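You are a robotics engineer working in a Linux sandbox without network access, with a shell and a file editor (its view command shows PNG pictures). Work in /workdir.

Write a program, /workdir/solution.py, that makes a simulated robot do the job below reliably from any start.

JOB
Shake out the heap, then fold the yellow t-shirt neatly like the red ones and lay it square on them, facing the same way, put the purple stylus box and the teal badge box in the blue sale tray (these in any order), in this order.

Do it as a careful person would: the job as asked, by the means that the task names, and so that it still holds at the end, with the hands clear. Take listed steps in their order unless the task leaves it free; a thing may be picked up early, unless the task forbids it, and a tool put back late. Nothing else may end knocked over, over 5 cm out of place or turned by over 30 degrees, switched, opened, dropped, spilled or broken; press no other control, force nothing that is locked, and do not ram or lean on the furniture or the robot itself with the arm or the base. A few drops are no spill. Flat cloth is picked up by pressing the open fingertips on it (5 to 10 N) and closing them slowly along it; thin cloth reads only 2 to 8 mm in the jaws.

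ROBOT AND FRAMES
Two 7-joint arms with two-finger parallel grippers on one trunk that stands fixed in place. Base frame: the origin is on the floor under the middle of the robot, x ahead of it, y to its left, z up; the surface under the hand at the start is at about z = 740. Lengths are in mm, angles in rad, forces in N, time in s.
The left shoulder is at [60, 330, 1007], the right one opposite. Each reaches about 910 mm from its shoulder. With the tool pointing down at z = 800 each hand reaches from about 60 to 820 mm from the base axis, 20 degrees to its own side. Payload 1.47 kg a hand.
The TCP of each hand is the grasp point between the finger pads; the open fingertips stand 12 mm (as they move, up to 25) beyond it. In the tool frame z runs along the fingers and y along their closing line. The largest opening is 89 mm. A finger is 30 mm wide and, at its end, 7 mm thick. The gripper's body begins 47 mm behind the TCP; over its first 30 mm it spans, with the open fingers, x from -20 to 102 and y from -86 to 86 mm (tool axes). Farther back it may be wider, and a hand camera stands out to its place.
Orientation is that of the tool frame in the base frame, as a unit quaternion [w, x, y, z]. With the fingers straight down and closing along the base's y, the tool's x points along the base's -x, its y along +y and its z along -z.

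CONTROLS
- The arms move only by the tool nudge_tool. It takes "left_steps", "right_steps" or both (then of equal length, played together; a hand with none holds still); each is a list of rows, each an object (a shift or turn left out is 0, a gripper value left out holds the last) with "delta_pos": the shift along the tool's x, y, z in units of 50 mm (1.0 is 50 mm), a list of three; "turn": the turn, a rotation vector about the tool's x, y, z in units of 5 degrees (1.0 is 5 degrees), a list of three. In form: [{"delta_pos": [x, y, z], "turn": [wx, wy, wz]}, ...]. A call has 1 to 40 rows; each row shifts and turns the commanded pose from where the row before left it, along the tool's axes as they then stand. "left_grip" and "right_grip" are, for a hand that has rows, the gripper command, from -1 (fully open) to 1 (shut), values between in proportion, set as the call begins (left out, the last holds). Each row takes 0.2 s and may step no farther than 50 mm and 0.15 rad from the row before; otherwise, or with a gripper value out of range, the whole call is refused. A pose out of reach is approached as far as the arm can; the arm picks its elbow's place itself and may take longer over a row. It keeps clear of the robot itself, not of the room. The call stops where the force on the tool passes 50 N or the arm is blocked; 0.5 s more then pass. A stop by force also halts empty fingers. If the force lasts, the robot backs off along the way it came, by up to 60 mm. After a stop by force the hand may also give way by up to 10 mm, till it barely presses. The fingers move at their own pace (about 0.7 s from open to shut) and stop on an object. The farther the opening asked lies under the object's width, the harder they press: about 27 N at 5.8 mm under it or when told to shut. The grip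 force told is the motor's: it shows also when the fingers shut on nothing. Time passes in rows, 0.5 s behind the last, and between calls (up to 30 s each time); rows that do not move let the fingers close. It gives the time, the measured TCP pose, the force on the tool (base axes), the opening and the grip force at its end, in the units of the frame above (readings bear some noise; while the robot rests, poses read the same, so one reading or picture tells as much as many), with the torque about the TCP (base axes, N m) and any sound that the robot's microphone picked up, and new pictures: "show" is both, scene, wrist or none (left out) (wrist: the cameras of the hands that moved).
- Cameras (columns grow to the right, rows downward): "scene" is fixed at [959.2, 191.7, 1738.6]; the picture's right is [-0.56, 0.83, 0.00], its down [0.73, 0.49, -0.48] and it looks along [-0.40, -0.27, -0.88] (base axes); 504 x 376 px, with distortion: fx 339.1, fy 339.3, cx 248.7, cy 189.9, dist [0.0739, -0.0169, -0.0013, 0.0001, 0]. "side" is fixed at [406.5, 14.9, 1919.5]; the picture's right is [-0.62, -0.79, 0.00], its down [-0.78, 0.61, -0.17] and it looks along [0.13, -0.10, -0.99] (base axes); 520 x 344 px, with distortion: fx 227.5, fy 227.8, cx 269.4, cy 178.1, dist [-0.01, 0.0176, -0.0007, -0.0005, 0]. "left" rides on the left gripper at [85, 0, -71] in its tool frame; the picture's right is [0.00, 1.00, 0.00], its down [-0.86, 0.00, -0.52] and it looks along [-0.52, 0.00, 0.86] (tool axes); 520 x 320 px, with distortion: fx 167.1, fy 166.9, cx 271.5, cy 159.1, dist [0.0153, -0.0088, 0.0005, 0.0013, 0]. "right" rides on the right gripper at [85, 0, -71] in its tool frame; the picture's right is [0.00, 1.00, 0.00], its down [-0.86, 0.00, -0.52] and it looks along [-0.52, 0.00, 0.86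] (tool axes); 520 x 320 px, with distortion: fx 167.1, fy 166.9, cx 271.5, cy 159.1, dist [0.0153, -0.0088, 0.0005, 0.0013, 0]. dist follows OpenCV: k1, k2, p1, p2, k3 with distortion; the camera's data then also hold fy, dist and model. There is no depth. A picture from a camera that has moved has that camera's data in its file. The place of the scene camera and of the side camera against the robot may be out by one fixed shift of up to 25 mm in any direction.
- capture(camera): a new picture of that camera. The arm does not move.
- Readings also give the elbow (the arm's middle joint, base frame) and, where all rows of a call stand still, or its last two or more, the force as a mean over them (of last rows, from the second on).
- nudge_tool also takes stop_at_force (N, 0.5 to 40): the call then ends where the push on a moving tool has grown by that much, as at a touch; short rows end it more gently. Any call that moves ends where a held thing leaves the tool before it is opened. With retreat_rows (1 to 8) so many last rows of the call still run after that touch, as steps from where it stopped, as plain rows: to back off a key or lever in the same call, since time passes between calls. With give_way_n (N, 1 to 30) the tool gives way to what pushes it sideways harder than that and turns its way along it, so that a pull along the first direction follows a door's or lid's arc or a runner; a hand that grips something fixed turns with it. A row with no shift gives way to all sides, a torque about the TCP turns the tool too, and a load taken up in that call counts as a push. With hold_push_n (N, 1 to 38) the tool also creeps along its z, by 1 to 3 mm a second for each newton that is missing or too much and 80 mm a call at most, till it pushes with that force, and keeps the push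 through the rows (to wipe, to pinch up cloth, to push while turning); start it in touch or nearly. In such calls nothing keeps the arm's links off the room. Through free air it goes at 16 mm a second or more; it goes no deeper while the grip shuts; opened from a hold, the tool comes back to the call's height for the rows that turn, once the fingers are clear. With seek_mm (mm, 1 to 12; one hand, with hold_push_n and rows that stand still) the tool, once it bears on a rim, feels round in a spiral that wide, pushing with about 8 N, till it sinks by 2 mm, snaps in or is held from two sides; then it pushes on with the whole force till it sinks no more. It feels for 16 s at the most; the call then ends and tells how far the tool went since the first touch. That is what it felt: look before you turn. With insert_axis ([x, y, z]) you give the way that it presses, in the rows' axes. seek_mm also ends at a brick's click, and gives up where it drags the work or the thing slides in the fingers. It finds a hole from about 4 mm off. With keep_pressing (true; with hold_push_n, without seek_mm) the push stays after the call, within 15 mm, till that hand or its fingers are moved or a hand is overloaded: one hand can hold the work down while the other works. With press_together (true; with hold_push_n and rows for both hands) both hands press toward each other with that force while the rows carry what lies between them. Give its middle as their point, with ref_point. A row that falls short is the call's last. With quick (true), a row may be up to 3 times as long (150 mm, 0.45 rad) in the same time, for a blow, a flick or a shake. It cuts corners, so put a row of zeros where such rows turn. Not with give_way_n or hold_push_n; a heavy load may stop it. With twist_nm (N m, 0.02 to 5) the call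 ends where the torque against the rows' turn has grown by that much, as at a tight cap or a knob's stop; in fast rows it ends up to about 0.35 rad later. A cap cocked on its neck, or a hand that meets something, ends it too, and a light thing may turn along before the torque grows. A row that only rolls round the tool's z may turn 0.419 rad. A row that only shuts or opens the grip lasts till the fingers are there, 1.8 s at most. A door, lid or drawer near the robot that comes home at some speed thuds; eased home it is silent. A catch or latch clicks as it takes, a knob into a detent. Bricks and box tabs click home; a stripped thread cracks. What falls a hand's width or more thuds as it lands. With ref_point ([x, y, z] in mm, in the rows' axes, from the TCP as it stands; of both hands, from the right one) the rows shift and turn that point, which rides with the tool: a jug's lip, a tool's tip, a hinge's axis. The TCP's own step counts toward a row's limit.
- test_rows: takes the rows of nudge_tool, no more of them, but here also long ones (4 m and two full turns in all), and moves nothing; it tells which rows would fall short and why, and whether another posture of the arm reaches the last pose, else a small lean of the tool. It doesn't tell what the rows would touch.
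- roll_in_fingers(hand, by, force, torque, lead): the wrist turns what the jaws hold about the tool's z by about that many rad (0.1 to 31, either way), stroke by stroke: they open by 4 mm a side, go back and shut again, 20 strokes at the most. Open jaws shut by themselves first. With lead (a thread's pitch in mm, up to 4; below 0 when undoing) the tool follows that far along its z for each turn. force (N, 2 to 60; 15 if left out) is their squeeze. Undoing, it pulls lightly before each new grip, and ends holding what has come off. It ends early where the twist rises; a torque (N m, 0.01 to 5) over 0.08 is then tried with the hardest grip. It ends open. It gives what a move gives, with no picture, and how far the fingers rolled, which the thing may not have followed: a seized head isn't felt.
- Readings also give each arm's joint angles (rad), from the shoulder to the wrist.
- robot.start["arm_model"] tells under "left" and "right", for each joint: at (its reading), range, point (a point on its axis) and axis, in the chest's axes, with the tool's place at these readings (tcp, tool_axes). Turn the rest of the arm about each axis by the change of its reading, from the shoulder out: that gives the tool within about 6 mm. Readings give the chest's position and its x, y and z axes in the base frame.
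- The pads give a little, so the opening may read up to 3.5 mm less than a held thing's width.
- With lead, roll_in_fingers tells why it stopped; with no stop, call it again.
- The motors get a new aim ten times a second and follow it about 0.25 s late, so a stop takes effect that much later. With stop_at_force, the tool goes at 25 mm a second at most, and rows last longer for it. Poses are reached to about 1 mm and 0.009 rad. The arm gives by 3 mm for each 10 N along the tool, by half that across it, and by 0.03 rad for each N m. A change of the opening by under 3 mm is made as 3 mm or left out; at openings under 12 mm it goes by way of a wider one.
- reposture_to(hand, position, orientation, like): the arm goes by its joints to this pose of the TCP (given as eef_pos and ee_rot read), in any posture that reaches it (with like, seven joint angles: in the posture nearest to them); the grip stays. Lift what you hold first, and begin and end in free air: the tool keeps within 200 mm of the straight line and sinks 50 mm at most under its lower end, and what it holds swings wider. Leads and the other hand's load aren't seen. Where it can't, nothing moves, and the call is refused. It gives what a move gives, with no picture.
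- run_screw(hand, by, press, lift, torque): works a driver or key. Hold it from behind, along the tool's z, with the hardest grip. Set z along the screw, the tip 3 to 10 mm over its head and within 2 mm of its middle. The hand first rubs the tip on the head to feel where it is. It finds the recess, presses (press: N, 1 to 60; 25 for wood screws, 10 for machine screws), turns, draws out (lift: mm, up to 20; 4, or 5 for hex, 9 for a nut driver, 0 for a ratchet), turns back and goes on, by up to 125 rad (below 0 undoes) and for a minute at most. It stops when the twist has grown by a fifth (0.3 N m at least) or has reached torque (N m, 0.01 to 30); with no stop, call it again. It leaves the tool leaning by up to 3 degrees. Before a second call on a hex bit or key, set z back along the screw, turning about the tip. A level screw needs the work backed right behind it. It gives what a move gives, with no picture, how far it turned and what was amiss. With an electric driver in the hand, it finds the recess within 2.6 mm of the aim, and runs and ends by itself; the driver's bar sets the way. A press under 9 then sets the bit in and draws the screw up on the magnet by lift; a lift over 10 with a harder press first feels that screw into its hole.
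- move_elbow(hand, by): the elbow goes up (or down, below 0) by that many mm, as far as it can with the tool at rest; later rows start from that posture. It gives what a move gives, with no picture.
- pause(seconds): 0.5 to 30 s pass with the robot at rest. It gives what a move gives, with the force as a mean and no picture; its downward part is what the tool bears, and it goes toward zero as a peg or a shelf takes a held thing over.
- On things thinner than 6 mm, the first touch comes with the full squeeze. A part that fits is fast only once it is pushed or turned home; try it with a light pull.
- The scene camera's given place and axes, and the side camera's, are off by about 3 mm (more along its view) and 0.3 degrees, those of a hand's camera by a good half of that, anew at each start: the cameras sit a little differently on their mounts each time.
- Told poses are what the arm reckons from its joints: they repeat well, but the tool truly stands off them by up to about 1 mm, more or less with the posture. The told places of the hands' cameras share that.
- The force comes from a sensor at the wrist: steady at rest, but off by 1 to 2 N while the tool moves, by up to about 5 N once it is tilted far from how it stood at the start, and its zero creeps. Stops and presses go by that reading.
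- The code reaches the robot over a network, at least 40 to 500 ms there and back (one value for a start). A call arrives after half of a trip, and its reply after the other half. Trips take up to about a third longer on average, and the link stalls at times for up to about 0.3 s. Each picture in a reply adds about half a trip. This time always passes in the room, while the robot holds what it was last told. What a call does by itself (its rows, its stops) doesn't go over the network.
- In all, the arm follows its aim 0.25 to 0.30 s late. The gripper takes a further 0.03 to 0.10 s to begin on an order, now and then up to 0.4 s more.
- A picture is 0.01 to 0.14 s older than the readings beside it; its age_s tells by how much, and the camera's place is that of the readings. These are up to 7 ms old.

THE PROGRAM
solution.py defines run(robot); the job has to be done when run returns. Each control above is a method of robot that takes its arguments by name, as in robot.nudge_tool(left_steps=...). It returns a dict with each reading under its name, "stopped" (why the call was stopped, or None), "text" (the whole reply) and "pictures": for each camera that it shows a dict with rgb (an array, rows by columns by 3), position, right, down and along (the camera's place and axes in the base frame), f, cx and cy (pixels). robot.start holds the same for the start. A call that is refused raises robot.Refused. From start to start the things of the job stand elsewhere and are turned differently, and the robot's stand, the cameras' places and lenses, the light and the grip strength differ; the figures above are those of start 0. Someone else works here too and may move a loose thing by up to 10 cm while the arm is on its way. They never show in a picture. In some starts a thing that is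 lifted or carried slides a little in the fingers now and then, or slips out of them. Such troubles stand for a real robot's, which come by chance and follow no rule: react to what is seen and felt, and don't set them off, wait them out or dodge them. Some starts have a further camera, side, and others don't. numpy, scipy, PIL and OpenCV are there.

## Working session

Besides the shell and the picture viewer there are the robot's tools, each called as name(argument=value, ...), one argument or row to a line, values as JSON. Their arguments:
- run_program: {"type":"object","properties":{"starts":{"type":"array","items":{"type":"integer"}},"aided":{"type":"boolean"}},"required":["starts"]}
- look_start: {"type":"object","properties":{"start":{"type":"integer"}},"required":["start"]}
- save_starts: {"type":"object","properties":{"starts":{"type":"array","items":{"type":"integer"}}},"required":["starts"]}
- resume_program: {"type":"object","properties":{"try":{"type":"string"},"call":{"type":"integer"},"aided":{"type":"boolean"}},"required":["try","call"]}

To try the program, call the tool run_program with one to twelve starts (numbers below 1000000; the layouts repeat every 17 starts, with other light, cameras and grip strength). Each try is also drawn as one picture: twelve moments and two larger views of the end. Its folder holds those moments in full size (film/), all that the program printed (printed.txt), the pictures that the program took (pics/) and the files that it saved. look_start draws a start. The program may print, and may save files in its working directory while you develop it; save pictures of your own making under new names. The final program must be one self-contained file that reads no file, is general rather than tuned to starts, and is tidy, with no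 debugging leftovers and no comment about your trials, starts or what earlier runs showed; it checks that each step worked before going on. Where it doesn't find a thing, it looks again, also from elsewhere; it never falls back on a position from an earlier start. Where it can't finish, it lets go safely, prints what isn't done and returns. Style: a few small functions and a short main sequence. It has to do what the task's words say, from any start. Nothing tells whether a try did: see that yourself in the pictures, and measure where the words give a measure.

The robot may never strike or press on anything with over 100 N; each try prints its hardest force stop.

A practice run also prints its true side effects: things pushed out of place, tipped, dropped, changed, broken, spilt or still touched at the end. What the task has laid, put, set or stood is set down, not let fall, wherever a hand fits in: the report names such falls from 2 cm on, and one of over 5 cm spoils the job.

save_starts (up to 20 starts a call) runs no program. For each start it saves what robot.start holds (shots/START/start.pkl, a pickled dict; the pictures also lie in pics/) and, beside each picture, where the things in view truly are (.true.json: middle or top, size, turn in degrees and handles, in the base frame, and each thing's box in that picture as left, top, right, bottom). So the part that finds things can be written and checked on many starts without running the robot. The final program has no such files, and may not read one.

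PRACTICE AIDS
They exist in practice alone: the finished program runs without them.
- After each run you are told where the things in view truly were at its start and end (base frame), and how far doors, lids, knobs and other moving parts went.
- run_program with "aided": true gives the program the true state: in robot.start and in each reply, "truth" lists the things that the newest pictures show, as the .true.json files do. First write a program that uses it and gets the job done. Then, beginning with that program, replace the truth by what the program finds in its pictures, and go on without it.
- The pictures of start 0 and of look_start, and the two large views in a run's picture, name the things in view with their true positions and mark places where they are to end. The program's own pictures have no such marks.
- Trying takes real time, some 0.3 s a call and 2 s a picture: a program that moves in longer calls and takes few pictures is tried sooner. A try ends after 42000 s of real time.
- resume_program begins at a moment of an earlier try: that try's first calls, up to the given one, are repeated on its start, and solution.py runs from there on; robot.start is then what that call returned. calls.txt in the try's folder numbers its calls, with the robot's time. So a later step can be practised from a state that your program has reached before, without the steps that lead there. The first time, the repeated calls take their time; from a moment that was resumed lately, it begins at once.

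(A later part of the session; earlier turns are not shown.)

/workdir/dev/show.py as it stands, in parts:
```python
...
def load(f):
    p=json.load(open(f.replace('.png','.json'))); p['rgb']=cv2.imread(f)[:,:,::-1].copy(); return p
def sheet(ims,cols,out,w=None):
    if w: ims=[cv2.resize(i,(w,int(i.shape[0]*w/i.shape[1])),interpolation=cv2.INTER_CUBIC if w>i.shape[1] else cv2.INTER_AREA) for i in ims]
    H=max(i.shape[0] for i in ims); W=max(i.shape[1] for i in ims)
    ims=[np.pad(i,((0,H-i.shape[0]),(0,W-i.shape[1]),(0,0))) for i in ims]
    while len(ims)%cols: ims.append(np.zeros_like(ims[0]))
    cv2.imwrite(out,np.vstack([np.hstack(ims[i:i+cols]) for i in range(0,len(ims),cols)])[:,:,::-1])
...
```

```bash
cd /workdir; cat sim/cloth.py sim/world.py sim/run.py sim/t3.py
```

```text
import numpy as np, cv2
from jit import Jit
# pattern: u across, v from the hem up
PAT=dict(hem=176,pit=(176,295),cuff0=(245,268),cuff1=(295,368),sh=(168,430),neck=(63,462),back=447,front=402,disc=317)
def mesh(P=PAT):
    NI,NJ,NA,NS=16,13,6,5; ids={}; uv=[]; side=[]; tri=[]
    us=np.r_[np.linspace(-1,-P['neck'][0]/P['sh'][0],6)[:-1],np.linspace(-1,1,7)*P['neck'][0]/P['sh'][0],np.linspace(P['neck'][0]/P['sh'][0],1,6)[1:]]
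    def top(i,f):
        u=us[i]*P['sh'][0]; a=abs(u); n=P['neck']
        if a>=n[0]-1e-6: return np.array([u,np.interp(a,[n[0],P['sh'][0]],[n[1],P['sh'][1]])])
        return np.array([u,n[1]-(n[1]-P['front' if f>0 else 'back'])*(1-(a/n[0])**2)**0.75])
    def vid(i,j,f):
        if 0<=i<=NI:
            seam=(i in(0,NI) and j<=NJ) or (j==NJ+NA and (i<=5 or i>=NI-5))
            u=(2*i/NI-1); b=np.array([u*P['pit'][0],P['pit'][1]])
            p=np.array([u*np.interp(j,[0,NJ],[P['hem'],P['pit'][0]]),b[1]*j/NJ]) if j<=NJ else b+(top(i,f)-b)*(j-NJ)/NA
        else:
            seam=j in(NJ,NJ+NA); s=-1 if i<0 else 1; k=(-i if i<0 else i-NI)/NS; t=(j-NJ)/NA
            a=np.array(P['pit'])*(1-t)+np.array(P['sh'])*t; c=np.array(P['cuff0'])*(1-t)+np.array(P['cuff1'])*t; p=(a+(c-a)*k)*[s,1]
        key=(i,j,0 if seam else f)
        if key not in ids: ids[key]=len(uv); uv.append(p); side.append(key[2])
        return ids[key]
    face=[]
    for f in(1,-1):
        for i in range(-NS,NI+NS):
            for j in range(0 if 0<=i<NI else NJ,NJ+NA):
                a,b,c,d=vid(i,j,f),vid(i+1,j,f),vid(i+1,j+1,f),vid(i,j+1,f)
                T=[(a,b,c),(a,c,d)] if (i+j)%2 else [(a,b,d),(b,c,d)]
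                if any(all(side[k]==0 for k in t) for t in T) or (side[T[0][0]]==0 and 0): T=[(a,b,d),(b,c,d)] if (i+j)%2 else [(a,b,c),(a,c,d)]
                for t in T: tri.append(t if f>0 else t[::-1]); face.append(f)
    key=dict(H0=ids[0,0,0],H1=ids[NI,0,0],S0=ids[-NS,NJ+NA,0],S1=ids[NI+NS,NJ+NA,0],N=ids[NI//2,NJ+NA,-1])
    return np.array(uv),np.array(side),np.array(tri),np.array(face),key
SRC='''
def broad():
    for t in range(NT):
        a=T[3*t]; b=T[3*t+1]; c=T[3*t+2]
        m=(X[a]+X[b]+X[c])*0.33333; TC[t]=m; TV[t]=(V[a]+V[b]+V[c])*0.33333
        p=X[a]-m; q=X[b]-m; r=X[c]-m
        TR[t]=sqrt(max(dot(p,p),max(dot(q,q),dot(r,r))))+h+3.0
    nvt=0
    for i in range(NV):
        x=X[i]
        for t in range(NT):
            d=x-TC[t]; dd=dot(d,d)
            if dd<3600.0:
                u=V[i]-TV[t]; r=TR[t]+sqrt(dot(u,u))*tb
                if dd<r*r and VTOK[i*NT+t]>0:
                    VT[2*nvt]=i; VT[2*nvt+1]=t; nvt+=1
    for e in range(NE):
        a=E[2*e]; b=E[2*e+1]; EC[e]=(X[a]+X[b])*0.5; EV[e]=(V[a]+V[b])*0.5
    nee=0
    for e in range(NE):
        x=EC[e]
        for g in range(e+1,NE):
            d=x-EC[g]; dd=dot(d,d)
            if dd<3000.0:
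                u=EV[e]-EV[g]; r=(L[e]+L[g])*0.42+h+2.0+sqrt(dot(u,u))*tb
                if dd<r*r and EEOK[e*NE+g]>0:
                    EE[2*nee]=e; EE[2*nee+1]=g; nee+=1
def keep(a,b,c,d,w:float,n:float,dist:float):
    u=V[a]*w.x+V[b]*w.y+V[c]*w.z+V[d]*w.w
    if dist<h+0.7+max(-dot(u,n),0.0)*tn*1.5+sqrt(dot(u,u))*tn*0.3:
        s=W[a]*w.x*w.x+W[b]*w.y*w.y+W[c]*w.z*w.z+W[d]*w.w*w.w
        if s>0.05 and nc<190000:
            k=4*nc; CI[k]=a; CI[k+1]=b; CI[k+2]=c; CI[k+3]=d; CW[nc]=w; CN[nc]=n; CS[nc]=1.0/s; nc+=1
def narrow():
    nc=0
    for t in range(NT):
        x=X[T[3*t]]; p=X[T[3*t+1]]-x; q=X[T[3*t+2]]-x; n=cross(p,q); nn=dot(n,n)+0.001
        TN[t]=n/sqrt(nn); TA[t]=cross(q,n)/nn; TB[t]=cross(n,p)/nn
    for k in range(nvt):
        i=VT[2*k]; t=VT[2*k+1]; d=X[i]-X[T[3*t]]
        b1=dot(d,TA[t])
        if b1<-0.08: continue
        b2=dot(d,TB[t])
        if b2<-0.08 or b1+b2>1.08: continue
        n=TN[t]; z=dot(d,n)
        if z<0.0:
            z=-z; n=-n
        if z<14.0: keep(i,T[3*t],T[3*t+1],T[3*t+2],(1.,-1.,0.)+b1*(0.,1.,-1.)+b2*((0.,1.,0.)-w4),n,z)
    for k in range(nee):
        e=2*EE[2*k]; g=2*EE[2*k+1]; a=E[e]; b=E[e+1]; c=E[g]; f=E[g+1]
        p=X[b]-X[a]; q=X[f]-X[c]; d=X[a]-X[c]
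        pp=dot(p,p); qq=dot(q,q); pq=dot(p,q); pd=dot(p,d); qd=dot(q,d)
        s=(pq*qd-pd*qq)/(pp*qq-pq*pq+1.0)
        if s<-0.15 or s>1.15: continue
        s=min(max(s,0.0),1.0); r=(pq*s+qd)/qq
        if r<-0.15 or r>1.15: continue
        r=min(max(r,0.0),1.0); n=d+p*s-q*r; z=sqrt(dot(n,n))+0.00001
        if z<14.0: keep(a,b,c,f,(1.,0.,-1.)+s*(-1.,1.,0.)+r*((0.,0.,1.)-w4),n/z,z)
def edges():
    for e in range(NE):
        a=E[2*e]; b=E[2*e+1]; d=X[b]-X[a]; l=sqrt(dot(d,d))+0.00001; c=l-L[e]
        if c<0.0: c=c*soft
        d=d*(c/(l*(W[a]+W[b]+0.02)))
        X[a]+=d*W[a]; X[b]-=d*W[b]
def sub():
    for i in range(NV):
        XP[i]=X[i]
        if W[i]>0.0:
            v=V[i]; n=VN[i]; z=dot(v,n)
            v=v-(v*damp+n*z*(abs(z)*drag+ndamp)+(0.,0.,9810.))*dt
            X[i]+=v*dt
        else: X[i]+=KV[i]*dt
    for k in range(NB):
        j=4*k; a=BI[j]; b=BI[j+1]; c=BI[j+2]; e=BI[j+3]; w=BW[k]
        d=X[a]*w.x+X[b]*w.y+X[c]*w.z+X[e]*w.w
        u=V[a]*w.x+V[b]*w.y+V[c]*w.z+V[e]*w.w
        d=(d+u*bdamp)*kb
        X[a]-=d*w.x*W[a]; X[b]-=d*w.y*W[b]; X[c]-=d*w.z*W[c]; X[e]-=d*w.w*W[e]
    for k in range(8): edges()
    for k in range(nh):
        e=HE[k]; a=E[2*e]; b=E[2*e+1]; d=X[b]-X[a]; l=sqrt(dot(d,d))+0.00001
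        d=d*(max(l-L[e],0.0)/l); F[a]+=d; F[b]-=d
    for k in range(nc):
        j=4*k; a=CI[j]; b=CI[j+1]; c=CI[j+2]; e=CI[j+3]; w=CW[k]; n=CN[k]
        d=X[a]*w.x+X[b]*w.y+X[c]*w.z+X[e]*w.w
        z=h-dot(d,n)
        if z>0.0:
            u=d-(XP[a]*w.x+XP[b]*w.y+XP[c]*w.z+XP[e]*w.w); r=dot(u,n)
            z=min(z,max(-r,0.0)+0.05)
            u=u-n*r
            d=(n*z-u*min(1.0,muc*z/(sqrt(dot(u,u))+0.000001)))*CS[k]
            X[a]+=d*w.x*W[a]; X[b]+=d*w.y*W[b]; X[c]+=d*w.z*W[c]; X[e]+=d*w.w*W[e]
    for i in range(NV):
        x=X[i]
        if W[i]>0.0 and x.z<60.0:
            for k in range(nbox):
                d=x-min(max(x,LO[k]),HI[k]); l=sqrt(dot(d,d))+0.000001; z=BR[k]-l
                if z>0.0:
                    n=d/l; u=x-XP[i]; u=u-n*dot(u,n)
                    x+=n*z-u*min(1.0,BM[k]*z/(sqrt(dot(u,u))+0.000001))
            X[i]=x
        V[i]=(x-XP[i])/dt
def normals():
    for i in range(NV): VN[i]=(0.,0.,0.)
    for t in range(NT):
        for k in range(3): VN[T[3*t+k]]+=TN[t]*TF[t]
    for i in range(NV): VN[i]=VN[i]/(sqrt(dot(VN[i],VN[i]))+0.001)
def step():
    broad()
    for a in range(4):
        narrow(); normals()
        for b in range(5): sub()
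def raster():
    for t in range(rn):
        a=RP[3*t]; b=RP[3*t+1]; c=RP[3*t+2]
        lo=max(min(a,min(b,c)),0.0); hi=min(max(a,max(b,c)),rsize)
        p=b-a; q=c-a; det=p.x*q.y-p.y*q.x
        if abs(det)<0.0001: continue
        for y in range(int(lo.y),int(hi.y)+1):
            for x in range(int(lo.x),int(hi.x)+1):
                dx=float(x)-a.x; dy=float(y)-a.y
                u=(dx*q.y-dy*q.x)/det; v=(dy*p.x-dx*p.y)/det
                if u>=0.0 and v>=0.0 and u+v<=1.0:
                    z=a.z+u*p.z+v*q.z; k=y*rw+x
                    if z<IMG[k].z: IMG[k]=u*(1.,0.,0.)+v*(0.,1.,0.)+z*(0.,0.,1.)+float(t)*w4
'''
class Cloth:
    DT=0.02
    def __init__(s,kb=0.006,mu=0.6,muc=0.6,drag=0.004,damp=0.3,ndamp=1.0,P=PAT):
        s.P=P; s.uv,s.side,s.tri,s.face,s.key=mesh(P); uv,tri=s.uv,s.tri; j=s.j=Jit(120<<20); ed={}
        for t,(a,b,c) in enumerate(tri):
            for p,q,r in((a,b,c),(b,c,a),(c,a,b)): ed.setdefault((min(p,q),max(p,q)),[]).append((r,t))
        E=np.array(list(ed)); ef=np.array([np.mean([s.face[t] for _,t in v]) for v in ed.values()]); B=[];BW=[]
        for (a,b),v in ed.items():
            if len(v)==2 and s.face[v[0][1]]==s.face[v[1][1]]:
                c,d=v[0][0],v[1][0]; A=np.vstack([uv[[a,b,c,d]].T,np.ones(4)]); w=np.linalg.svd(A)[2][-1]; B.append((a,b,c,d)); BW.append(w)
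        o=np.random.RandomState(0).permutation(len(E)); E=E[o]; ef=ef[o]; s.E=E
        NV,NT,NE,NB=len(uv),len(tri),len(E),len(B); j.K=dict(NV=NV,NT=NT,NE=NE,NB=NB)
        for n,k in dict(F=NV,X=NV,XP=NV,V=NV,KV=NV,VN=NV,W=NV,TC=NT,TV=NT,TR=NT,TN=NT,TA=NT,TB=NT,TF=NT,EC=NE,EV=NE,L=NE,BW=NB,CW=200000,CN=200000,CS=200000,LO=9,HI=9,BR=9,BM=9,RP=30000,IMG=1200*800).items(): j.array(n,k,'f')
        for n,k in dict(HE=NE,T=3*NT,E=2*NE,BI=4*NB,VT=1000000,EE=2000000,CI=800000,VTOK=NV*NT,EEOK=NE*NE).items(): j.array(n,k,'i')
        for n in 'nvt nee nc nbox rn rw nh'.split(): j.var(n,'i')
        for n,v in dict(h=2.8,dt=s.DT/20,tb=s.DT*1.3,tn=s.DT/4,soft=0.008,damp=damp,ndamp=ndamp,drag=drag,kb=kb,bdamp=0.008,muc=muc,w4=(0,0,0,1),rsize=0).items(): j.var(n,'f')[:]=v
        j.T[:]=tri.ravel(); j.E[:]=E.ravel(); j.BI[:]=np.ravel(B); j.BW[:]=BW; j.W[:]=1; j.TF[:]=s.face[:,None]
        s.L=np.linalg.norm(uv[E[:,0]]-uv[E[:,1]],axis=1); j.L[:]=s.L[:,None]
        d=np.linalg.norm(uv[:,None]-uv[tri].mean(1),axis=2); same=s.side[:,None]*s.face>=0
        j.VTOK[:]=(~(same&(d<32))&~(np.arange(NV)[:,None,None]==tri).any(2)).ravel()
        m=uv[E].mean(1); d=np.linalg.norm(m[:,None]-m,axis=2); sh=(E[:,None,:,None]==E[None,:,None,:]).any((2,3))
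        j.EEOK[:]=(~((ef[:,None]*ef>=0)&(d<36))&~sh).ravel()
        j.compile(SRC); s.mu=mu; s.O=np.array([500,0,740.]); s.boxes([]); s.flat()
    def boxes(s,B,xe=240):
        j=s.j; B=[((xe,-3000,0),(3000,3000,740),12,s.mu),((-3000,-3000,0),(xe-70,3000,740),12,s.mu),((-3000,-3000,0),(3000,3000,400),12,s.mu)]+B; j.nbox[0]=len(B)
        for k,(lo,hi,r,mu) in enumerate(B): j.LO[k,:3]=np.array(lo)-s.O+r; j.HI[k,:3]=np.array(hi)-s.O-r; j.BR[k]=r+1.3; j.BM[k]=mu
    @property
    def x(s): return s.j.X[:,:3]+s.O
    def set(s,x): s.j.X[:,:3]=x-s.O; s.j.V[:]=0; s.j.W[:]=1
    def flat(s,c=(520,0),yaw=0,up=1):
        a=np.radians(yaw); v=s.uv[:,1]-230; u=-s.uv[:,0]*up
        s.set(np.stack([c[0]+v*np.cos(a)-u*np.sin(a),c[1]+v*np.sin(a)+u*np.cos(a),743+1.45*s.side*up],1))
    def step(s,idx=None,target=None):
        j=s.j; j.W[:]=1
        if idx is not None and len(idx): j.W[idx]=0; j.KV[idx,:3]=(target-s.x[idx])/s.DT
        he=np.where(j.W[s.E[:,0],0]!=j.W[s.E[:,1],0])[0]; j.nh[0]=len(he); j.HE[:len(he)]=he; j.F[:]=0
        j.step()
    def speed(s): return np.linalg.norm(s.j.V[:,:3],axis=1)
    def raster(s,P,w,h):
        j=s.j; j.rn[0]=len(P); j.rw[0]=w; j.rsize[0]=(w-1,h-1,1e9,0); j.RP[:3*len(P),:3]=P.reshape(-1,3); j.IMG[:w*h]=(0,0,1e9,-1); j.raster()
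        return j.IMG[:w*h].reshape(h,w,4).copy()
    def colour(s,buf,light=(-0.35,0.1,0.93)):
        t=buf[...,3].astype(int); m=(t>=0)&(t<len(s.tri)); t=t[m]; b=buf[m][:,:2]; w=np.c_[1-b.sum(1),b]; T=s.tri[t]; x=s.x
        uv=(s.uv[T]*w[...,None]).sum(1); n=np.cross(x[s.tri[:,1]]-x[s.tri[:,0]],x[s.tri[:,2]]-x[s.tri[:,0]]); n/=np.linalg.norm(n,axis=1)[:,None]+1e-9
        vn=np.zeros_like(x)
        for k in range(3): np.add.at(vn,s.tri[:,k],n*s.face[:,None])
        N=(vn[T]*w[...,None]).sum(1); N/=np.linalg.norm(N,axis=1)[:,None]+1e-9
        col=np.tile(np.array([225,155,30.]),(len(t),1)); r=np.hypot(uv[:,0],uv[:,1]-s.P['disc']); fr=s.face[t]>0
        col[fr&(r<56)]=(92,68,50); col[fr&(r<22)]=(245,70,40); col[np.abs(uv[:,1]-14)<2]*=0.8
        return m,col*(0.45+0.55*np.abs(N@light))[:,None]
    def view(s,kind='top',res=1.5,c=(520,0),half=380):
        x=s.x; n=int(2*half/res)
        P={'top':np.c_[c[1]+half-x[:,1],c[0]+half-x[:,0],-x[:,2]*res],'side':np.c_[x[:,0]-c[0]+half,720+2*half-x[:,2],x[:,1]],'front':np.c_[c[1]+half-x[:,1],720+2*half-x[:,2],x[:,0]]}[kind]/res
        buf=s.raster(P[s.tri],n,n); im=np.full((n,n,3),150.); m,col=s.colour(buf,{'top':(-0.35,0.1,0.93),'side':(0.3,0.9,0.3),'front':(0.9,0.3,0.3)}[kind]); im[m]=col
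        z=np.where(m,-buf[...,2],740 if kind=='top' else -buf[...,2][m].max() if m.any() else 0).astype(np.float32)
        im*=(1-np.clip((cv2.GaussianBlur(z,(0,0),4/res)-z)*0.12,0,0.5))[...,None]
        return im.astype(np.uint8)
    def crossings(s):
        from scipy.spatial import cKDTree
        x=s.x; pr=cKDTree(x[s.E].mean(1)).sparse_distance_matrix(cKDTree(x[s.tri].mean(1)),30,output_type='ndarray'); e=s.E[pr['i']]; t=s.tri[pr['j']]
        ok=~(e[:,:,None]==t[:,None,:]).any((1,2)); e,t=e[ok],t[ok]
        d=x[e[:,1]]-x[e[:,0]]; p=x[t[:,1]]-x[t[:,0]]; q=x[t[:,2]]-x[t[:,0]]; o=x[e[:,0]]-x[t[:,0]]
        h=np.cross(d,q); a=(p*h).sum(1)+1e-12; u=(o*h).sum(1)/a; k=np.cross(o,p); v=(d*k).sum(1)/a; w=(q*k).sum(1)/a
        return int(((u>0)&(v>0)&(u+v<1)&(w>0)&(w<1)).sum())
"""The robot's API on my own cloth model (idealised pinch, no rigid things but pile, board and tray as obstacles)."""
import sys, json, pickle, numpy as np, cv2
sys.path[:0]=['/workdir/dev','/workdir/sim']; import kin, geo
from cloth import Cloth
from scipy.spatial.transform import Rotation as Rot
H=('left','right')
def truth(start):
    d=pickle.load(open(f'/workdir/shots/{start%17}/start.pkl','rb')); T={}
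    for c in d['pictures']:
        for t in json.load(open(f'/workdir/shots/{start%17}/pics/000_{c}.true.json'))['things']:
            if 'red' in t['name'] and t['centre'][2]<760 and t['name'] in T: continue
            T[t['name']]=t
    return d,T
def tip(w): return 25-13*(w/89)**2.6
def seg(a,b,c,d):
    t=np.linspace(0,1,9)[:,None]; return np.linalg.norm((a+t*(b-a))[:,None]-(c+t*(d-c)),axis=2).min()
class World:
    class Refused(Exception): pass
    def __init__(s,start,cloth=None,verbose=True):
        d,s.T=truth(start); s.rng=np.random.RandomState(start); s.c=cloth or Cloth(); s.verbose=verbose; s.warn=[]; s.film=[]
        s.p={h:np.array(d[h+'_eef_pos']) for h in H}; s.R={h:Rot.from_quat(np.roll(d[h+'_ee_rot'],-1)) for h in H}; s.q={h:np.array(d[h+'_joint angles']) for h in H}
        s.w={h:89. for h in H}; s.wt=dict(s.w); s.held={h:None for h in H}; s.t=0; s.n=0; s.awake=0; s.calm=99; s.F={h:np.zeros(3) for h in H}; s.lat=s.rng.uniform(0.1,0.6)
        r=s.T['folded red t-shirt']['centre']; y=s.T['sale tray']['top']; s.pile=np.array(r[:2]); s.xe=y[0]-440; s.tray=y
        s.c.boxes([((r[0]-116,r[1]-102,700),(r[0]+116,r[1]+102,781),14,0.6),((y[0]-240,y[1]-85,700),(y[0]+80,y[1]+85,749),12,0.6),((y[0]-75,y[1]-80,700),(y[0]+75,y[1]+80,777),10,0.5)],s.xe)
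        s.cam=d['pictures']['left']; s.start=dict(d); s.start['truth']=list(s.T.values()); s.onstep=None; s.rays=None
    def say(s,*a):
        s.warn.append(' '.join(map(str,a)))
        if s.verbose: print('!! call',s.n,*a)
    def heap(s,seed):
        c=s.c; g=np.random.RandomState(seed); at=np.array(s.T['yellow t-shirt']['centre'][:2]); c.boxes_keep=c.j.nbox[0]; c.j.nbox[0]=1
        c.flat(at,g.uniform(0,360),g.choice([-1,1])); i=np.where(np.linalg.norm(c.uv-[g.uniform(-120,120),g.uniform(60,380)],axis=1)<20)[0]
        for to,T in(((0,0,520),1.6),((0,0,0),0.8),((0,0,-400),1.6)):
            x0=c.x[i]; n=int(T/c.DT)
            for k in range(1,n+1): c.step(i,x0+np.array(to)*(1-np.cos(np.pi*k/n))/2)
        for k in range(60): c.step()
        x=c.x; x[:,:2]+=at-x[:,:2].mean(0); c.set(x); c.j.nbox[0]=c.boxes_keep
    def grab(s,h):
        x=s.c.x; l=s.R[h].inv().apply(x-s.p[h]); w=s.w[h]; t=tip(w)
        d=np.hypot(np.maximum(abs(l[:,0])-15,0),np.maximum(abs(l[:,1])-w/2,0)); ok=(l[:,2]<t+14)&(l[:,2]>-35)
        o=s.held[H[1-H.index(h)]]
        if o is not None: ok[o['i']]=False
        i=np.where(ok&(d<5))[0]
        if len(i)<4: i=np.where(ok&(d<10))[0]
        if not len(i): s.w[h]=0.; return
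        to=l[i].copy(); mid=np.clip(l[i,1].mean(),-w/2,w/2); half=np.abs(l[i,1]-mid).max()
        to[:,1]=(l[i,1]-mid)*0.45; to[:,2]-=0.85*(half-abs(l[i,1]-mid))+2
        from scipy.sparse.csgraph import connected_components
        k=connected_components(np.linalg.norm(s.c.uv[i][:,None]-s.c.uv[i],axis=2)<30)[0]
        s.held[h]=dict(i=i,a=l[i],b=to,t=s.t); s.w[h]=min(3.3+0.35*max(len(i)-6,0)+1.5*(k-1),14)
    def tick(s):
        s.t+=0.02; I=[];X=[]
        for h in H:
            if s.wt[h]<1 and s.w[h]>14.5: s.grab(h)
            elif s.wt[h]>s.w[h]+3: s.held[h]=None; s.w[h]=s.wt[h]
            elif s.wt[h]>=1: s.w[h]=s.wt[h]
            g=s.held[h]
            if g:
                k=min((s.t-g['t'])/0.6,1); x=s.p[h]+s.R[h].apply(g['a']+(g['b']-g['a'])*k); x[:,2]=np.maximum(x[:,2],741.3); I.append(g['i']); X.append(x)
        if I: s.calm=0
        if s.calm<25:
            s.c.step(*((np.concatenate(I),np.vstack(X)) if I else ())); s.awake+=0.02
            s.calm=s.calm+1 if np.percentile(s.c.speed(),97)<12 else 0
            if s.onstep: s.onstep(s)
        for h in H: s.F[h]=0.7*s.F[h]+0.3*(s.c.j.F[s.held[h]['i'],:3].sum(0)/20*1.25 if s.held[h] else 0)
    def check(s,h,p,R):
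        s.q[h],e=kin.ik(h,p,R.as_matrix(),s.q[h]*[1,1,.8,1,.9,1,1],25)
        return e
    def clearance(s):
        C={}
        for h in H:
            x,R,P,A=kin.fk(h,s.q[h]); C[h]=[(P[0]-[0,0,267],P[0],65),(P[0],P[3],60),(P[3],P[4],55),(P[4],P[6],50),(P[6],x-70*R[:,2],42),(x-62*R[:,2]-65*R[:,1],x-62*R[:,2]+65*R[:,1],22),(x-62*R[:,2],x-62*R[:,2]+80*R[:,0],22)]
        own=min(seg(*C[h][0][:2],*b[:2])-65-b[2] for h in H for b in C[h][3:])
        return min(own,min(seg(*a[:2],*b[:2])-a[2]-b[2] for a in C['left'] for b in C['right']))
    def nudge_tool(s,**k):
        s.n+=1; path={}; N=0; stopped=None
        for _ in range(int(s.lat/2/0.02)): s.tick()
        for h in H:
            rows=k.get(h+'_steps')
            if not rows: continue
            if len(rows)>40 or N not in(0,len(rows)): raise s.Refused('rows')
            N=len(rows); p,R=s.p[h],s.R[h]; P=[p]; Q=[R]
            for row in rows:
                d=50*np.array(row.get('delta_pos',[0,0,0.])); t=np.radians(5*np.array(row.get('turn',[0,0,0.]))); m=3 if k.get('quick') else 1
                if np.linalg.norm(d)>50*m+1e-6 or np.linalg.norm(t)>0.15*m+1e-6: raise s.Refused(f'row too long {d} {t}')
                p=p+R.apply(d); R=R*Rot.from_rotvec(t); P.append(p); Q.append(R)
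            path[h]=(np.array(P),Rot.concatenate(Q))
        dur=np.full(N,0.2); step=np.max([np.linalg.norm(np.diff(P,axis=0),axis=1) for P,_ in path.values()],0)
        if k.get('stop_at_force'): dur=np.maximum(dur,step/25)
        if any(h+'_grip' in k for h in path) and step[0]<0.05 and any(abs(44.5*(1-k[h+'_grip'])-s.w[h])>8 for h in path if h+'_grip' in k): dur[0]=1.0
        T=np.r_[0,np.cumsum(dur)]; a=b=0.; t=0; end=T[-1]; F0={h:s.F[h].copy() for h in H}; row=-1; worst={}; near=1e9; gripped=False
        from scipy.spatial.transform import Slerp
        sl={h:Slerp(T,Q) for h,(P,Q) in path.items()}; f={h:[P[0].copy(),P[0].copy()] for h,(P,Q) in path.items()}
        while t<end+0.5:
            t+=0.02; u=float(np.clip(t-0.11,0,end)); a+=(u-a)*0.22; b+=(a-b)*0.22
            if t>0.12 and not gripped:
                gripped=True
                for h in path:
                    if h+'_grip' in k: s.wt[h]=44.5*(1-k[h+'_grip'])
            for h,(P,Q) in path.items():
                aim=np.array([np.interp(u,T,P[:,i]) for i in range(3)]); f[h][0]+=(aim-f[h][0])*0.22; f[h][1]+=(f[h][0]-f[h][1])*0.22
                s.p[h]=f[h][1].copy(); s.R[h]=sl[h](min(b,T[-1]))
                if k.get('stop_at_force') and not stopped and np.linalg.norm(s.F[h]-F0[h])>k['stop_at_force']: stopped='the force on the tool changed by as much as was asked'; end=min(u,end)
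            r=np.searchsorted(T,b)
            if r!=row or t>=end+0.5:
                row=r
                for h in path:
                    e=s.check(h,s.p[h],s.R[h])
                    if e>max(worst.get(h,(0,))[0],3): worst[h]=(round(e),s.p[h].round(),s.q[h].round(1))
                near=min(near,s.clearance())
            s.tick()
        for h,(P,Q) in path.items(): s.p[h]=np.array([np.interp(end,T,P[:,i]) for i in range(3)]); s.R[h]=sl[h](end)
        for h,v in worst.items(): s.say(h,'short',*v)
        if near<5: s.say('arms close',round(near))
        for h in H:
            if np.linalg.norm(s.F[h])>12: s.say(h,'pulls',s.F[h].round())
        for _ in range(int(s.lat/2/0.02)): s.tick()
        return s.reply(stopped,list(path) if k.get('show') in('wrist','both') else [])
    def reposture_to(s,hand,position,orientation,like):
        s.n+=1; s.p[hand]=np.array(position,float); s.R[hand]=Rot.from_quat(np.roll(orientation,-1)); s.q[hand],e=kin.ik(hand,s.p[hand],s.R[hand].as_matrix(),like); s.t+=4; return s.reply()
    def pause(s,seconds):
        s.n+=1
        for _ in range(int(seconds/0.02)): s.tick()
        return s.reply()
    def capture(s,camera): s.n+=1; return s.reply(None,[camera])
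    def reply(s,stopped=None,cams=()):
        r=dict(stopped=stopped,text='',time_s=round(s.t,1),pictures={c:s.picture(c) for c in cams if c in H}); x=s.c.x; K=s.c.key
        for h in H: r.update({h+'_eef_pos':s.p[h].round(1).tolist(),h+'_ee_rot':np.roll(s.R[h].as_quat(),1).tolist(),h+'_wrist_force':s.F[h].round(1).tolist(),h+'_width':round(s.w[h],1),h+'_joint angles':s.q[h].tolist()})
        r['truth']=[dict(name='yellow t-shirt',own_corners=x[[K[k] for k in('H0','H1','S0','S1')]].round().tolist(),neck=x[K['N']].round().tolist(),lies_open=s.lies_open())]
        return r
    def lies_open(s):
        c=s.c; P=np.c_[(c.x[:,:2]-c.x[:,:2].min(0))/3,c.x[:,2]]; a=(c.raster(P[c.tri],300,300)[...,3]>=0).sum()*9
        e=c.uv[c.tri[c.face<0]]; p,q=e[:,1]-e[:,0],e[:,2]-e[:,0]; return round(a/np.abs(p[:,0]*q[:,1]-p[:,1]*q[:,0]).sum()*2,2)
    def picture(s,h):
        R=s.R[h]; p={k:s.cam[k] for k in('f','fy','cx','cy','dist')}
        p.update(position=s.p[h]+R.apply([85,0,-71]),right=R.apply([0,1,0]),down=R.apply([-0.856,0,-0.517]),along=R.apply([-0.517,0,0.856]))
        if s.rays is None:
            u,v=np.meshgrid(np.arange(520.),np.arange(320.)); s.rays=cv2.undistortPoints(np.stack([u,v],-1).reshape(-1,1,2),np.array([[p['f'],0,p['cx']],[0,p['fy'],p['cy']],[0,0,1]]),np.array(p['dist'])).reshape(320,520,2)
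        D=p['along']+s.rays[...,:1]*p['right']+s.rays[...,1:]*p['down']; o=p['position']; hit=lambda z:(o+D*((z-o[2])/np.minimum(D[...,2:],-1e-3)))
        P=hit(740); depth=(740-o[2])/np.minimum(D[...,2],-1e-3); im=np.empty((320,520,3)); im[:]=(165,152,142); im*=(1+0.08*np.sin(P[...,:1]/90+P[...,1:2]/140)); im[P[...,0]<s.xe]=(45,42,40)
        im[(abs(P[...,0]-s.tray[0]+80)<160)&(abs(P[...,1]-s.tray[1])<85)]=(205,155,95); Q=hit(770); im[(abs(Q[...,0]-s.tray[0])<75)&(abs(Q[...,1]-s.tray[1])<80)]=(55,78,135)
        for z in(745,760,781): Q=hit(z); m=(abs(Q[...,0]-s.pile[0])<116)&(abs(Q[...,1]-s.pile[1])<102); im[m]=(190,72,55); depth[m]=((z-o[2])/np.minimum(D[...,2],-1e-3))[m]
        x=s.c.x; uv=geo.proj(p,x); z=(x-o)@p['along']; bad=(uv[:,0]==-99)[s.c.tri].any(1); tri=np.c_[uv,z][s.c.tri]; tri[bad]=0
        buf=s.c.raster(tri,520,320); buf[buf[...,2]>depth+3]=(0,0,1e9,-1); m,col=s.c.colour(buf); im[m]=col
        zz=np.where(m,o[2]+D[...,2]*buf[...,2],740).astype(np.float32); im*=(1-np.clip((cv2.GaussianBlur(zz,(0,0),2)-zz)*0.1,0,0.45))[...,None]
        for g in(-1,1):
            w=s.w[h]/2; t=tip(s.w[h]); F=np.array([[a,g*b,c] for a in(-15,15) for b,c in((w,t),(w+7,t),(w,-20),(w+22,-20),(w+25,-45),(30,-47))])
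            cv2.fillConvexPoly(im,cv2.convexHull(geo.proj(p,s.p[h]+R.apply(F)).astype(np.int32)),(35,32,30))
        im[290:]=(190,180,170); im=cv2.GaussianBlur(im,(0,0),0.9)+s.rng.normal(0,2.5,im.shape)
        p['rgb']=np.clip(im,0,255).astype(np.uint8); return p
import sys,time,os,glob,pickle; sys.path[:0]=['/workdir/dev','/workdir/sim']; from show import *; from world import *
def program(extra=''):
    G={}; exec(compile(''.join(open(f).read() for f in sorted(glob.glob('/workdir/src/?_*.py'))),'prog','exec'),G); return G
def make(k,c=None,**kw):
    w=World(k,c,**kw); x=np.load(f'/workdir/sim/heaps/{k%40}.npy'); a=k//40*1.3; x[:,:2]=x[:,:2]@np.array([[np.cos(a),np.sin(a)],[-np.sin(a),np.cos(a)]]); x[:,:2]+=w.T['yellow t-shirt']['centre'][:2]; w.c.set(x)
    w.lane=(w.pile[1]+107+w.tray[1]-85)/2; return w
def held_uv(w): return {h:w.c.uv[g['i']].mean(0).round().tolist()+[np.ptp(w.c.uv[g['i']],axis=0).max().round()] for h,g in w.held.items() if g}
from run import *
G=program(); globals().update({k:v for k,v in G.items() if k[0]!='_'})
c=Cloth(drag=0.002,ndamp=0.5); ims=[]
for k in range(int(sys.argv[1]),int(sys.argv[2])):
    w=make(k,c); arms=Arms(w); lane=w.lane; t=time.time(); got=[]
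    rel=release
    def r2(*a,**kw): got.append(held_uv(w)); rel(*a,**kw)
    G['release']=r2
    def snap(): ims.append(lab(c.view(c=(560,lane),res=2.2),f'{k} {w.lies_open()} '+str(list(got[-1].values())).replace('.0','').replace('np.float64','').replace(' ','')))
    hp=np.array(w.T['yellow t-shirt']['centre'][:2]); p=photograph(arms,{'right':pose(hp-[50,0],300,0,20)}); s=Sight(p,hp,400,10)
    e=hang_and_trail(arms,'right',corner_grip('right',s,s.farthest(s.middle)),lane); s=look_at_shirt(arms,lane); snap()
    e=hang_and_trail(arms,'left',corner_grip('left',s,s.farthest(e)),lane); s=look_at_shirt(arms,lane); snap()
    b=s.farthest(e); g,turn=pair_grips(s,s.farthest(b),b); E=spread(arms,g,lane,turn); s=look_at_shirt(arms,lane); snap()
    apex=s.outline[s.outline[:,0].argmax()]; ends=[s.outline[(s.outline@v).argmax()] for v in([-0.6,0.8],[-0.6,-0.8])]; e=min(ends,key=lambda e:distance(e,apex))
    g,turn=pair_grips(s,apex,e); E=spread(arms,g,lane,turn); s=look_at_shirt(arms,lane); snap()
    print(k,round(time.time()-t),round(w.awake),c.crossings())
    pickle.dump(ims,open(f'/tmp/ims{sys.argv[1]}.pk','wb'))
```

```bash
cd /workdir; cat dev/show.py dev/looks.py dev/kin.py dev/base0.py; python3 -c "
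import sys,pickle; sys.path.insert(0,'dev'); from show import *
ims=pickle.load(open('/tmp/ims0.pk','rb'))+pickle.load(open('/tmp/ims3.pk','rb'))
print(len(ims)); sheet(ims,4,340)
"
```

```text
import sys,json,numpy as np,cv2,glob,os
sys.path.insert(0,'/workdir/dev'); from geo import *
def load(f):
    p=json.load(open(f.replace('.png','.json'))); p['rgb']=cv2.imread(f)[:,:,::-1].copy(); return p
def sheet(ims,cols,out,w=None):
    if w: ims=[cv2.resize(i,(w,int(i.shape[0]*w/i.shape[1])),interpolation=cv2.INTER_CUBIC if w>i.shape[1] else cv2.INTER_AREA) for i in ims]
    H=max(i.shape[0] for i in ims); W=max(i.shape[1] for i in ims)
    ims=[np.pad(i,((0,H-i.shape[0]),(0,W-i.shape[1]),(0,0))) for i in ims]
    while len(ims)%cols: ims.append(np.zeros_like(ims[0]))
    cv2.imwrite(out,np.vstack([np.hstack(ims[i:i+cols]) for i in range(0,len(ims),cols)])[:,:,::-1])
def lab(im,t):
    im=np.ascontiguousarray(im); cv2.putText(im,t,(4,14),0,0.45,(0,0,0),3); cv2.putText(im,t,(4,14),0,0.45,(0,255,255),1); return im
if __name__=='__main__':
    cols=int(sys.argv[1]); w=int(sys.argv[2]); fs=[f for f in sys.argv[3:] if f.endswith('.png')]
    sheet([lab(cv2.imread(f)[:,:,::-1],f.split('/')[-3][:12]+' '+os.path.basename(f)[:-4]) for f in fs],cols,'/workdir/view/a.png',w)
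import sys; sys.path.insert(0,'/workdir/dev'); from show import *
ims=[]
for d in sys.argv[1:]:
    for f in sorted(glob.glob(d+'/pics/*_left.png')):
        p=load(f)
        if p['position'][2]>1200 and p['along'][2]<-0.9 and '000_' not in f and os.path.exists(f.replace('left','right')):
            q=load(f.replace('left','right')); yc=(p['position'][1]+q['position'][1])/2
            k=dict(z=744,x0=200,x1=850,y0=yc-350,y1=yc+350,res=1.25)
            a,b=ortho(p,**k),ortho(q,**k); n=a.shape[1]//2; a[:,n:]=b[:,n:]; k.pop('z')
            ims.append(lab(grid(a,**k),'      '+d[-10:]+f[-13:-9]))
sheet(ims,3,'/workdir/view/a.png')
import numpy as np, pickle
from scipy.spatial.transform import Rotation as Rot
M=pickle.load(open('/workdir/shots/0/start.pkl','rb'))['arm_model']
def rotm(a,t):
    K=np.array([[0,-a[2],a[1]],[a[2],0,-a[0]],[-a[1],a[0],0]]); return np.eye(3)+np.sin(t)*K+(1-np.cos(t))*K@K
def fk(h,q):
    m=M[h]; R=np.eye(3); t=np.array([0,0,1007.]); P=[];A=[]
    for i in range(7):
        a=np.array(m['axis'][i]); p=np.array(m['point'][i]); P.append(R@p+t); A.append(R@a)
        r=rotm(a/np.linalg.norm(a),q[i]-m['at'][i]); t=t+R@(p-r@p); R=R@r
    return R@m['tcp']+t, R@np.array(m['tool_axes']).T, np.array(P), np.array(A)
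def ik(h,p,R,q,it=60):
    lo,hi=np.array(M[h]['range']).T; q=np.array(q,float)
    for _ in range(it):
        x,Q,P,A=fk(h,q); e=np.r_[p-x,200*Rot.from_matrix(R@Q.T).as_rotvec()]
        if np.linalg.norm(e)<0.5: break
        J=np.vstack([np.cross(A,x-P).T,200*A.T])
        for _ in range(2):
            dq=J.T@np.linalg.solve(J@J.T+100*np.eye(6),e)
            stuck=((q<=lo)&(dq<0))|((q>=hi)&(dq>0)); J[:,stuck]=0
        q=np.clip(q+dq*min(1,0.3/np.abs(dq).max()),lo,hi)
    return q,np.linalg.norm(e)
if __name__=='__main__':
    import sys; sys.path.insert(0,'dev'); from base0 import down
    print(fk('right',[2.429, -0.906, -2.349, 1.531, -0.871, 0.684, -2.759])[:2])
    for z in (745,1000,1200,1400,1500):
      for lean in (0,20,45,90):
        out=[]
        for y in (500,330,150,0,-150):
            best=0; q=M['left']['at']
            for x in range(400,1100,20):
                d=np.degrees(np.arctan2(y-330,x-60))
                q,e=ik('left',np.array([x,y,z]),down(d+90,lean,d).as_matrix(),q)
                if e<1: best=x
            out.append(best)
        print(z,lean,out)
import time, pickle
import numpy as np, cv2
from scipy.spatial.transform import Rotation as Rot, Slerp

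HANDS = ("left", "right")
def down(yaw=0.0, lean=0.0, lean_dir=0.0):
    R = Rot.from_euler("z", yaw, degrees=True) * Rot.from_quat([0, 1, 0, 0])
    a = np.radians(lean_dir)
    return Rot.from_rotvec(np.radians(lean) * np.array([np.sin(a), -np.cos(a), 0])) * R

class Bot:
    def __init__(s, robot):
        s.robot = robot; s.r = robot.start; s.n = 0
    def pos(s, h): return np.array(s.r[h + "_eef_pos"], float)
    def rot(s, h):
        w, x, y, z = s.r[h + "_ee_rot"]; return Rot.from_quat([x, y, z, w])
    def log(s, tag, t0):
        r = s.r
        open("log.txt", "a").write(f"{time.strftime('%H:%M:%S')} [{tag}] t={r['time_s']} real={time.time()-t0:.0f} stop={r['stopped']} " + " ".join(f"{h[0].upper()}{np.round(r[h+'_eef_pos']).astype(int).tolist()} F{r[h+'_wrist_force']} w{r[h+'_width']}" for h in HANDS) + "\n")
        for t in r.get("truth", []) or []:
            if isinstance(t, dict) and "yellow" in t.get("name", ""):
                s.shirt = t
                open("log.txt", "a").write(f"      own {np.array(t.get('own_corners', 0)).astype(int).tolist()} neck {t.get('neck')} open {t.get('lies_open')}\n")
    def rows(s, h, poses):
        p, R = s.pos(h), s.rot(h); out = []
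        for q, Q in poses:
            out.append({"delta_pos": (R.inv().apply(np.asarray(q) - p) / 50).tolist(), "turn": (np.degrees((R.inv() * Q).as_rotvec()) / 5).tolist()})
            p, R = np.asarray(q, float), Q
        return out
    def move(s, tag="", speed=45, turn=0.14, hold=0, grip=None, **kw):
        goals = {h: kw.pop(h) for h in HANDS if h in kw}
        goals = {h: (g if isinstance(g, list) else [g]) for h, g in goals.items()}
        cur = {h: (s.pos(h), s.rot(h)) for h in goals}; path = {h: [] for h in goals}
        for k in range(len(next(iter(goals.values())))):
            nxt = {h: (np.asarray(goals[h][k][0], float) if goals[h][k][0] is not None else cur[h][0], goals[h][k][1] if goals[h][k][1] is not None else cur[h][1]) for h in goals}
            n = max(1, *[int(np.ceil(max(np.linalg.norm(nxt[h][0] - cur[h][0]) / speed, (cur[h][1].inv() * nxt[h][1]).magnitude() / turn))) for h in goals])
            for h in goals:
                rv = (cur[h][1].inv() * nxt[h][1]).as_rotvec()
                path[h] += [(cur[h][0] + (nxt[h][0] - cur[h][0]) * i / n, cur[h][1] * Rot.from_rotvec(rv * i / n)) for i in range(1, n + 1)]
            cur = nxt
        for h in goals: path[h] += [path[h][-1]] * hold
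        N = len(next(iter(path.values())))
        for a in range(0, N, 40):
            args = {h + "_steps": s.rows(h, path[h][a:a + 40]) for h in goals}
            if grip is not None: args.update({h + "_grip": grip for h in goals})
            k2 = dict(kw)
            if a + 40 < N: k2.pop("show", None)
            t0 = time.time(); s.r = s.robot.nudge_tool(**args, **k2); s.log(tag, t0)
            if s.r["stopped"]: break
        return s.r
    def cap(s, *cams):
        out = {}
        for c in cams:
            t0 = time.time(); r = s.robot.capture(camera=c); out[c] = r["pictures"][c]
            if "left_eef_pos" in r: s.r = r
        s.log("cap", t0)
        return out

SH = {"left": np.array([60, 330.]), "right": np.array([60, -330.])}
def nat(h, p, lean=0.0, roll=0.0, d=None):
    if d is None: d = np.degrees(np.arctan2(p[1] - SH[h][1], p[0] - SH[h][0]))
    return (np.array(p, float), down(d + 180 + roll, lean, d))
16Traceback (most recent call last):
  File "<string>", line 4, in <module>
    print(len(ims)); sheet(ims,4,340)
                     ~~~~~^^^^^^^^^^^
  File "/workdir/dev/show.py", line 10, in sheet
    cv2.imwrite(out,np.vstack([np.hstack(ims[i:i+cols]) for i in range(0,len(ims),cols)])[:,:,::-1])
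    ~~~~~~~~~~~^^^^^^^^^^^^^^^^^^^^^^^^^^^^^^^^^^^^^^^^^^^^^^^^^^^^^^^^^^^^^^^^^^^^^^^^^^^^^^^^^^^^^
cv2.error: OpenCV(4.12.0) :-1: error: (-5:Bad argument) in function 'imwrite'
> Overload resolution failed:
>  - Expected 'filename' to be a str or path-like object
>  - Expected 'filename' to be a str or path-like object
```

```bash
cd /workdir; python3 -c "
import sys,pickle; sys.path.insert(0,'dev'); from show import *
ims=pickle.load(open('/tmp/ims0.pk','rb'))+pickle.load(open('/tmp/ims3.pk','rb'))
print(len(ims)); sheet(ims,4,'view/a.png',340)
"
```

```text
16
```

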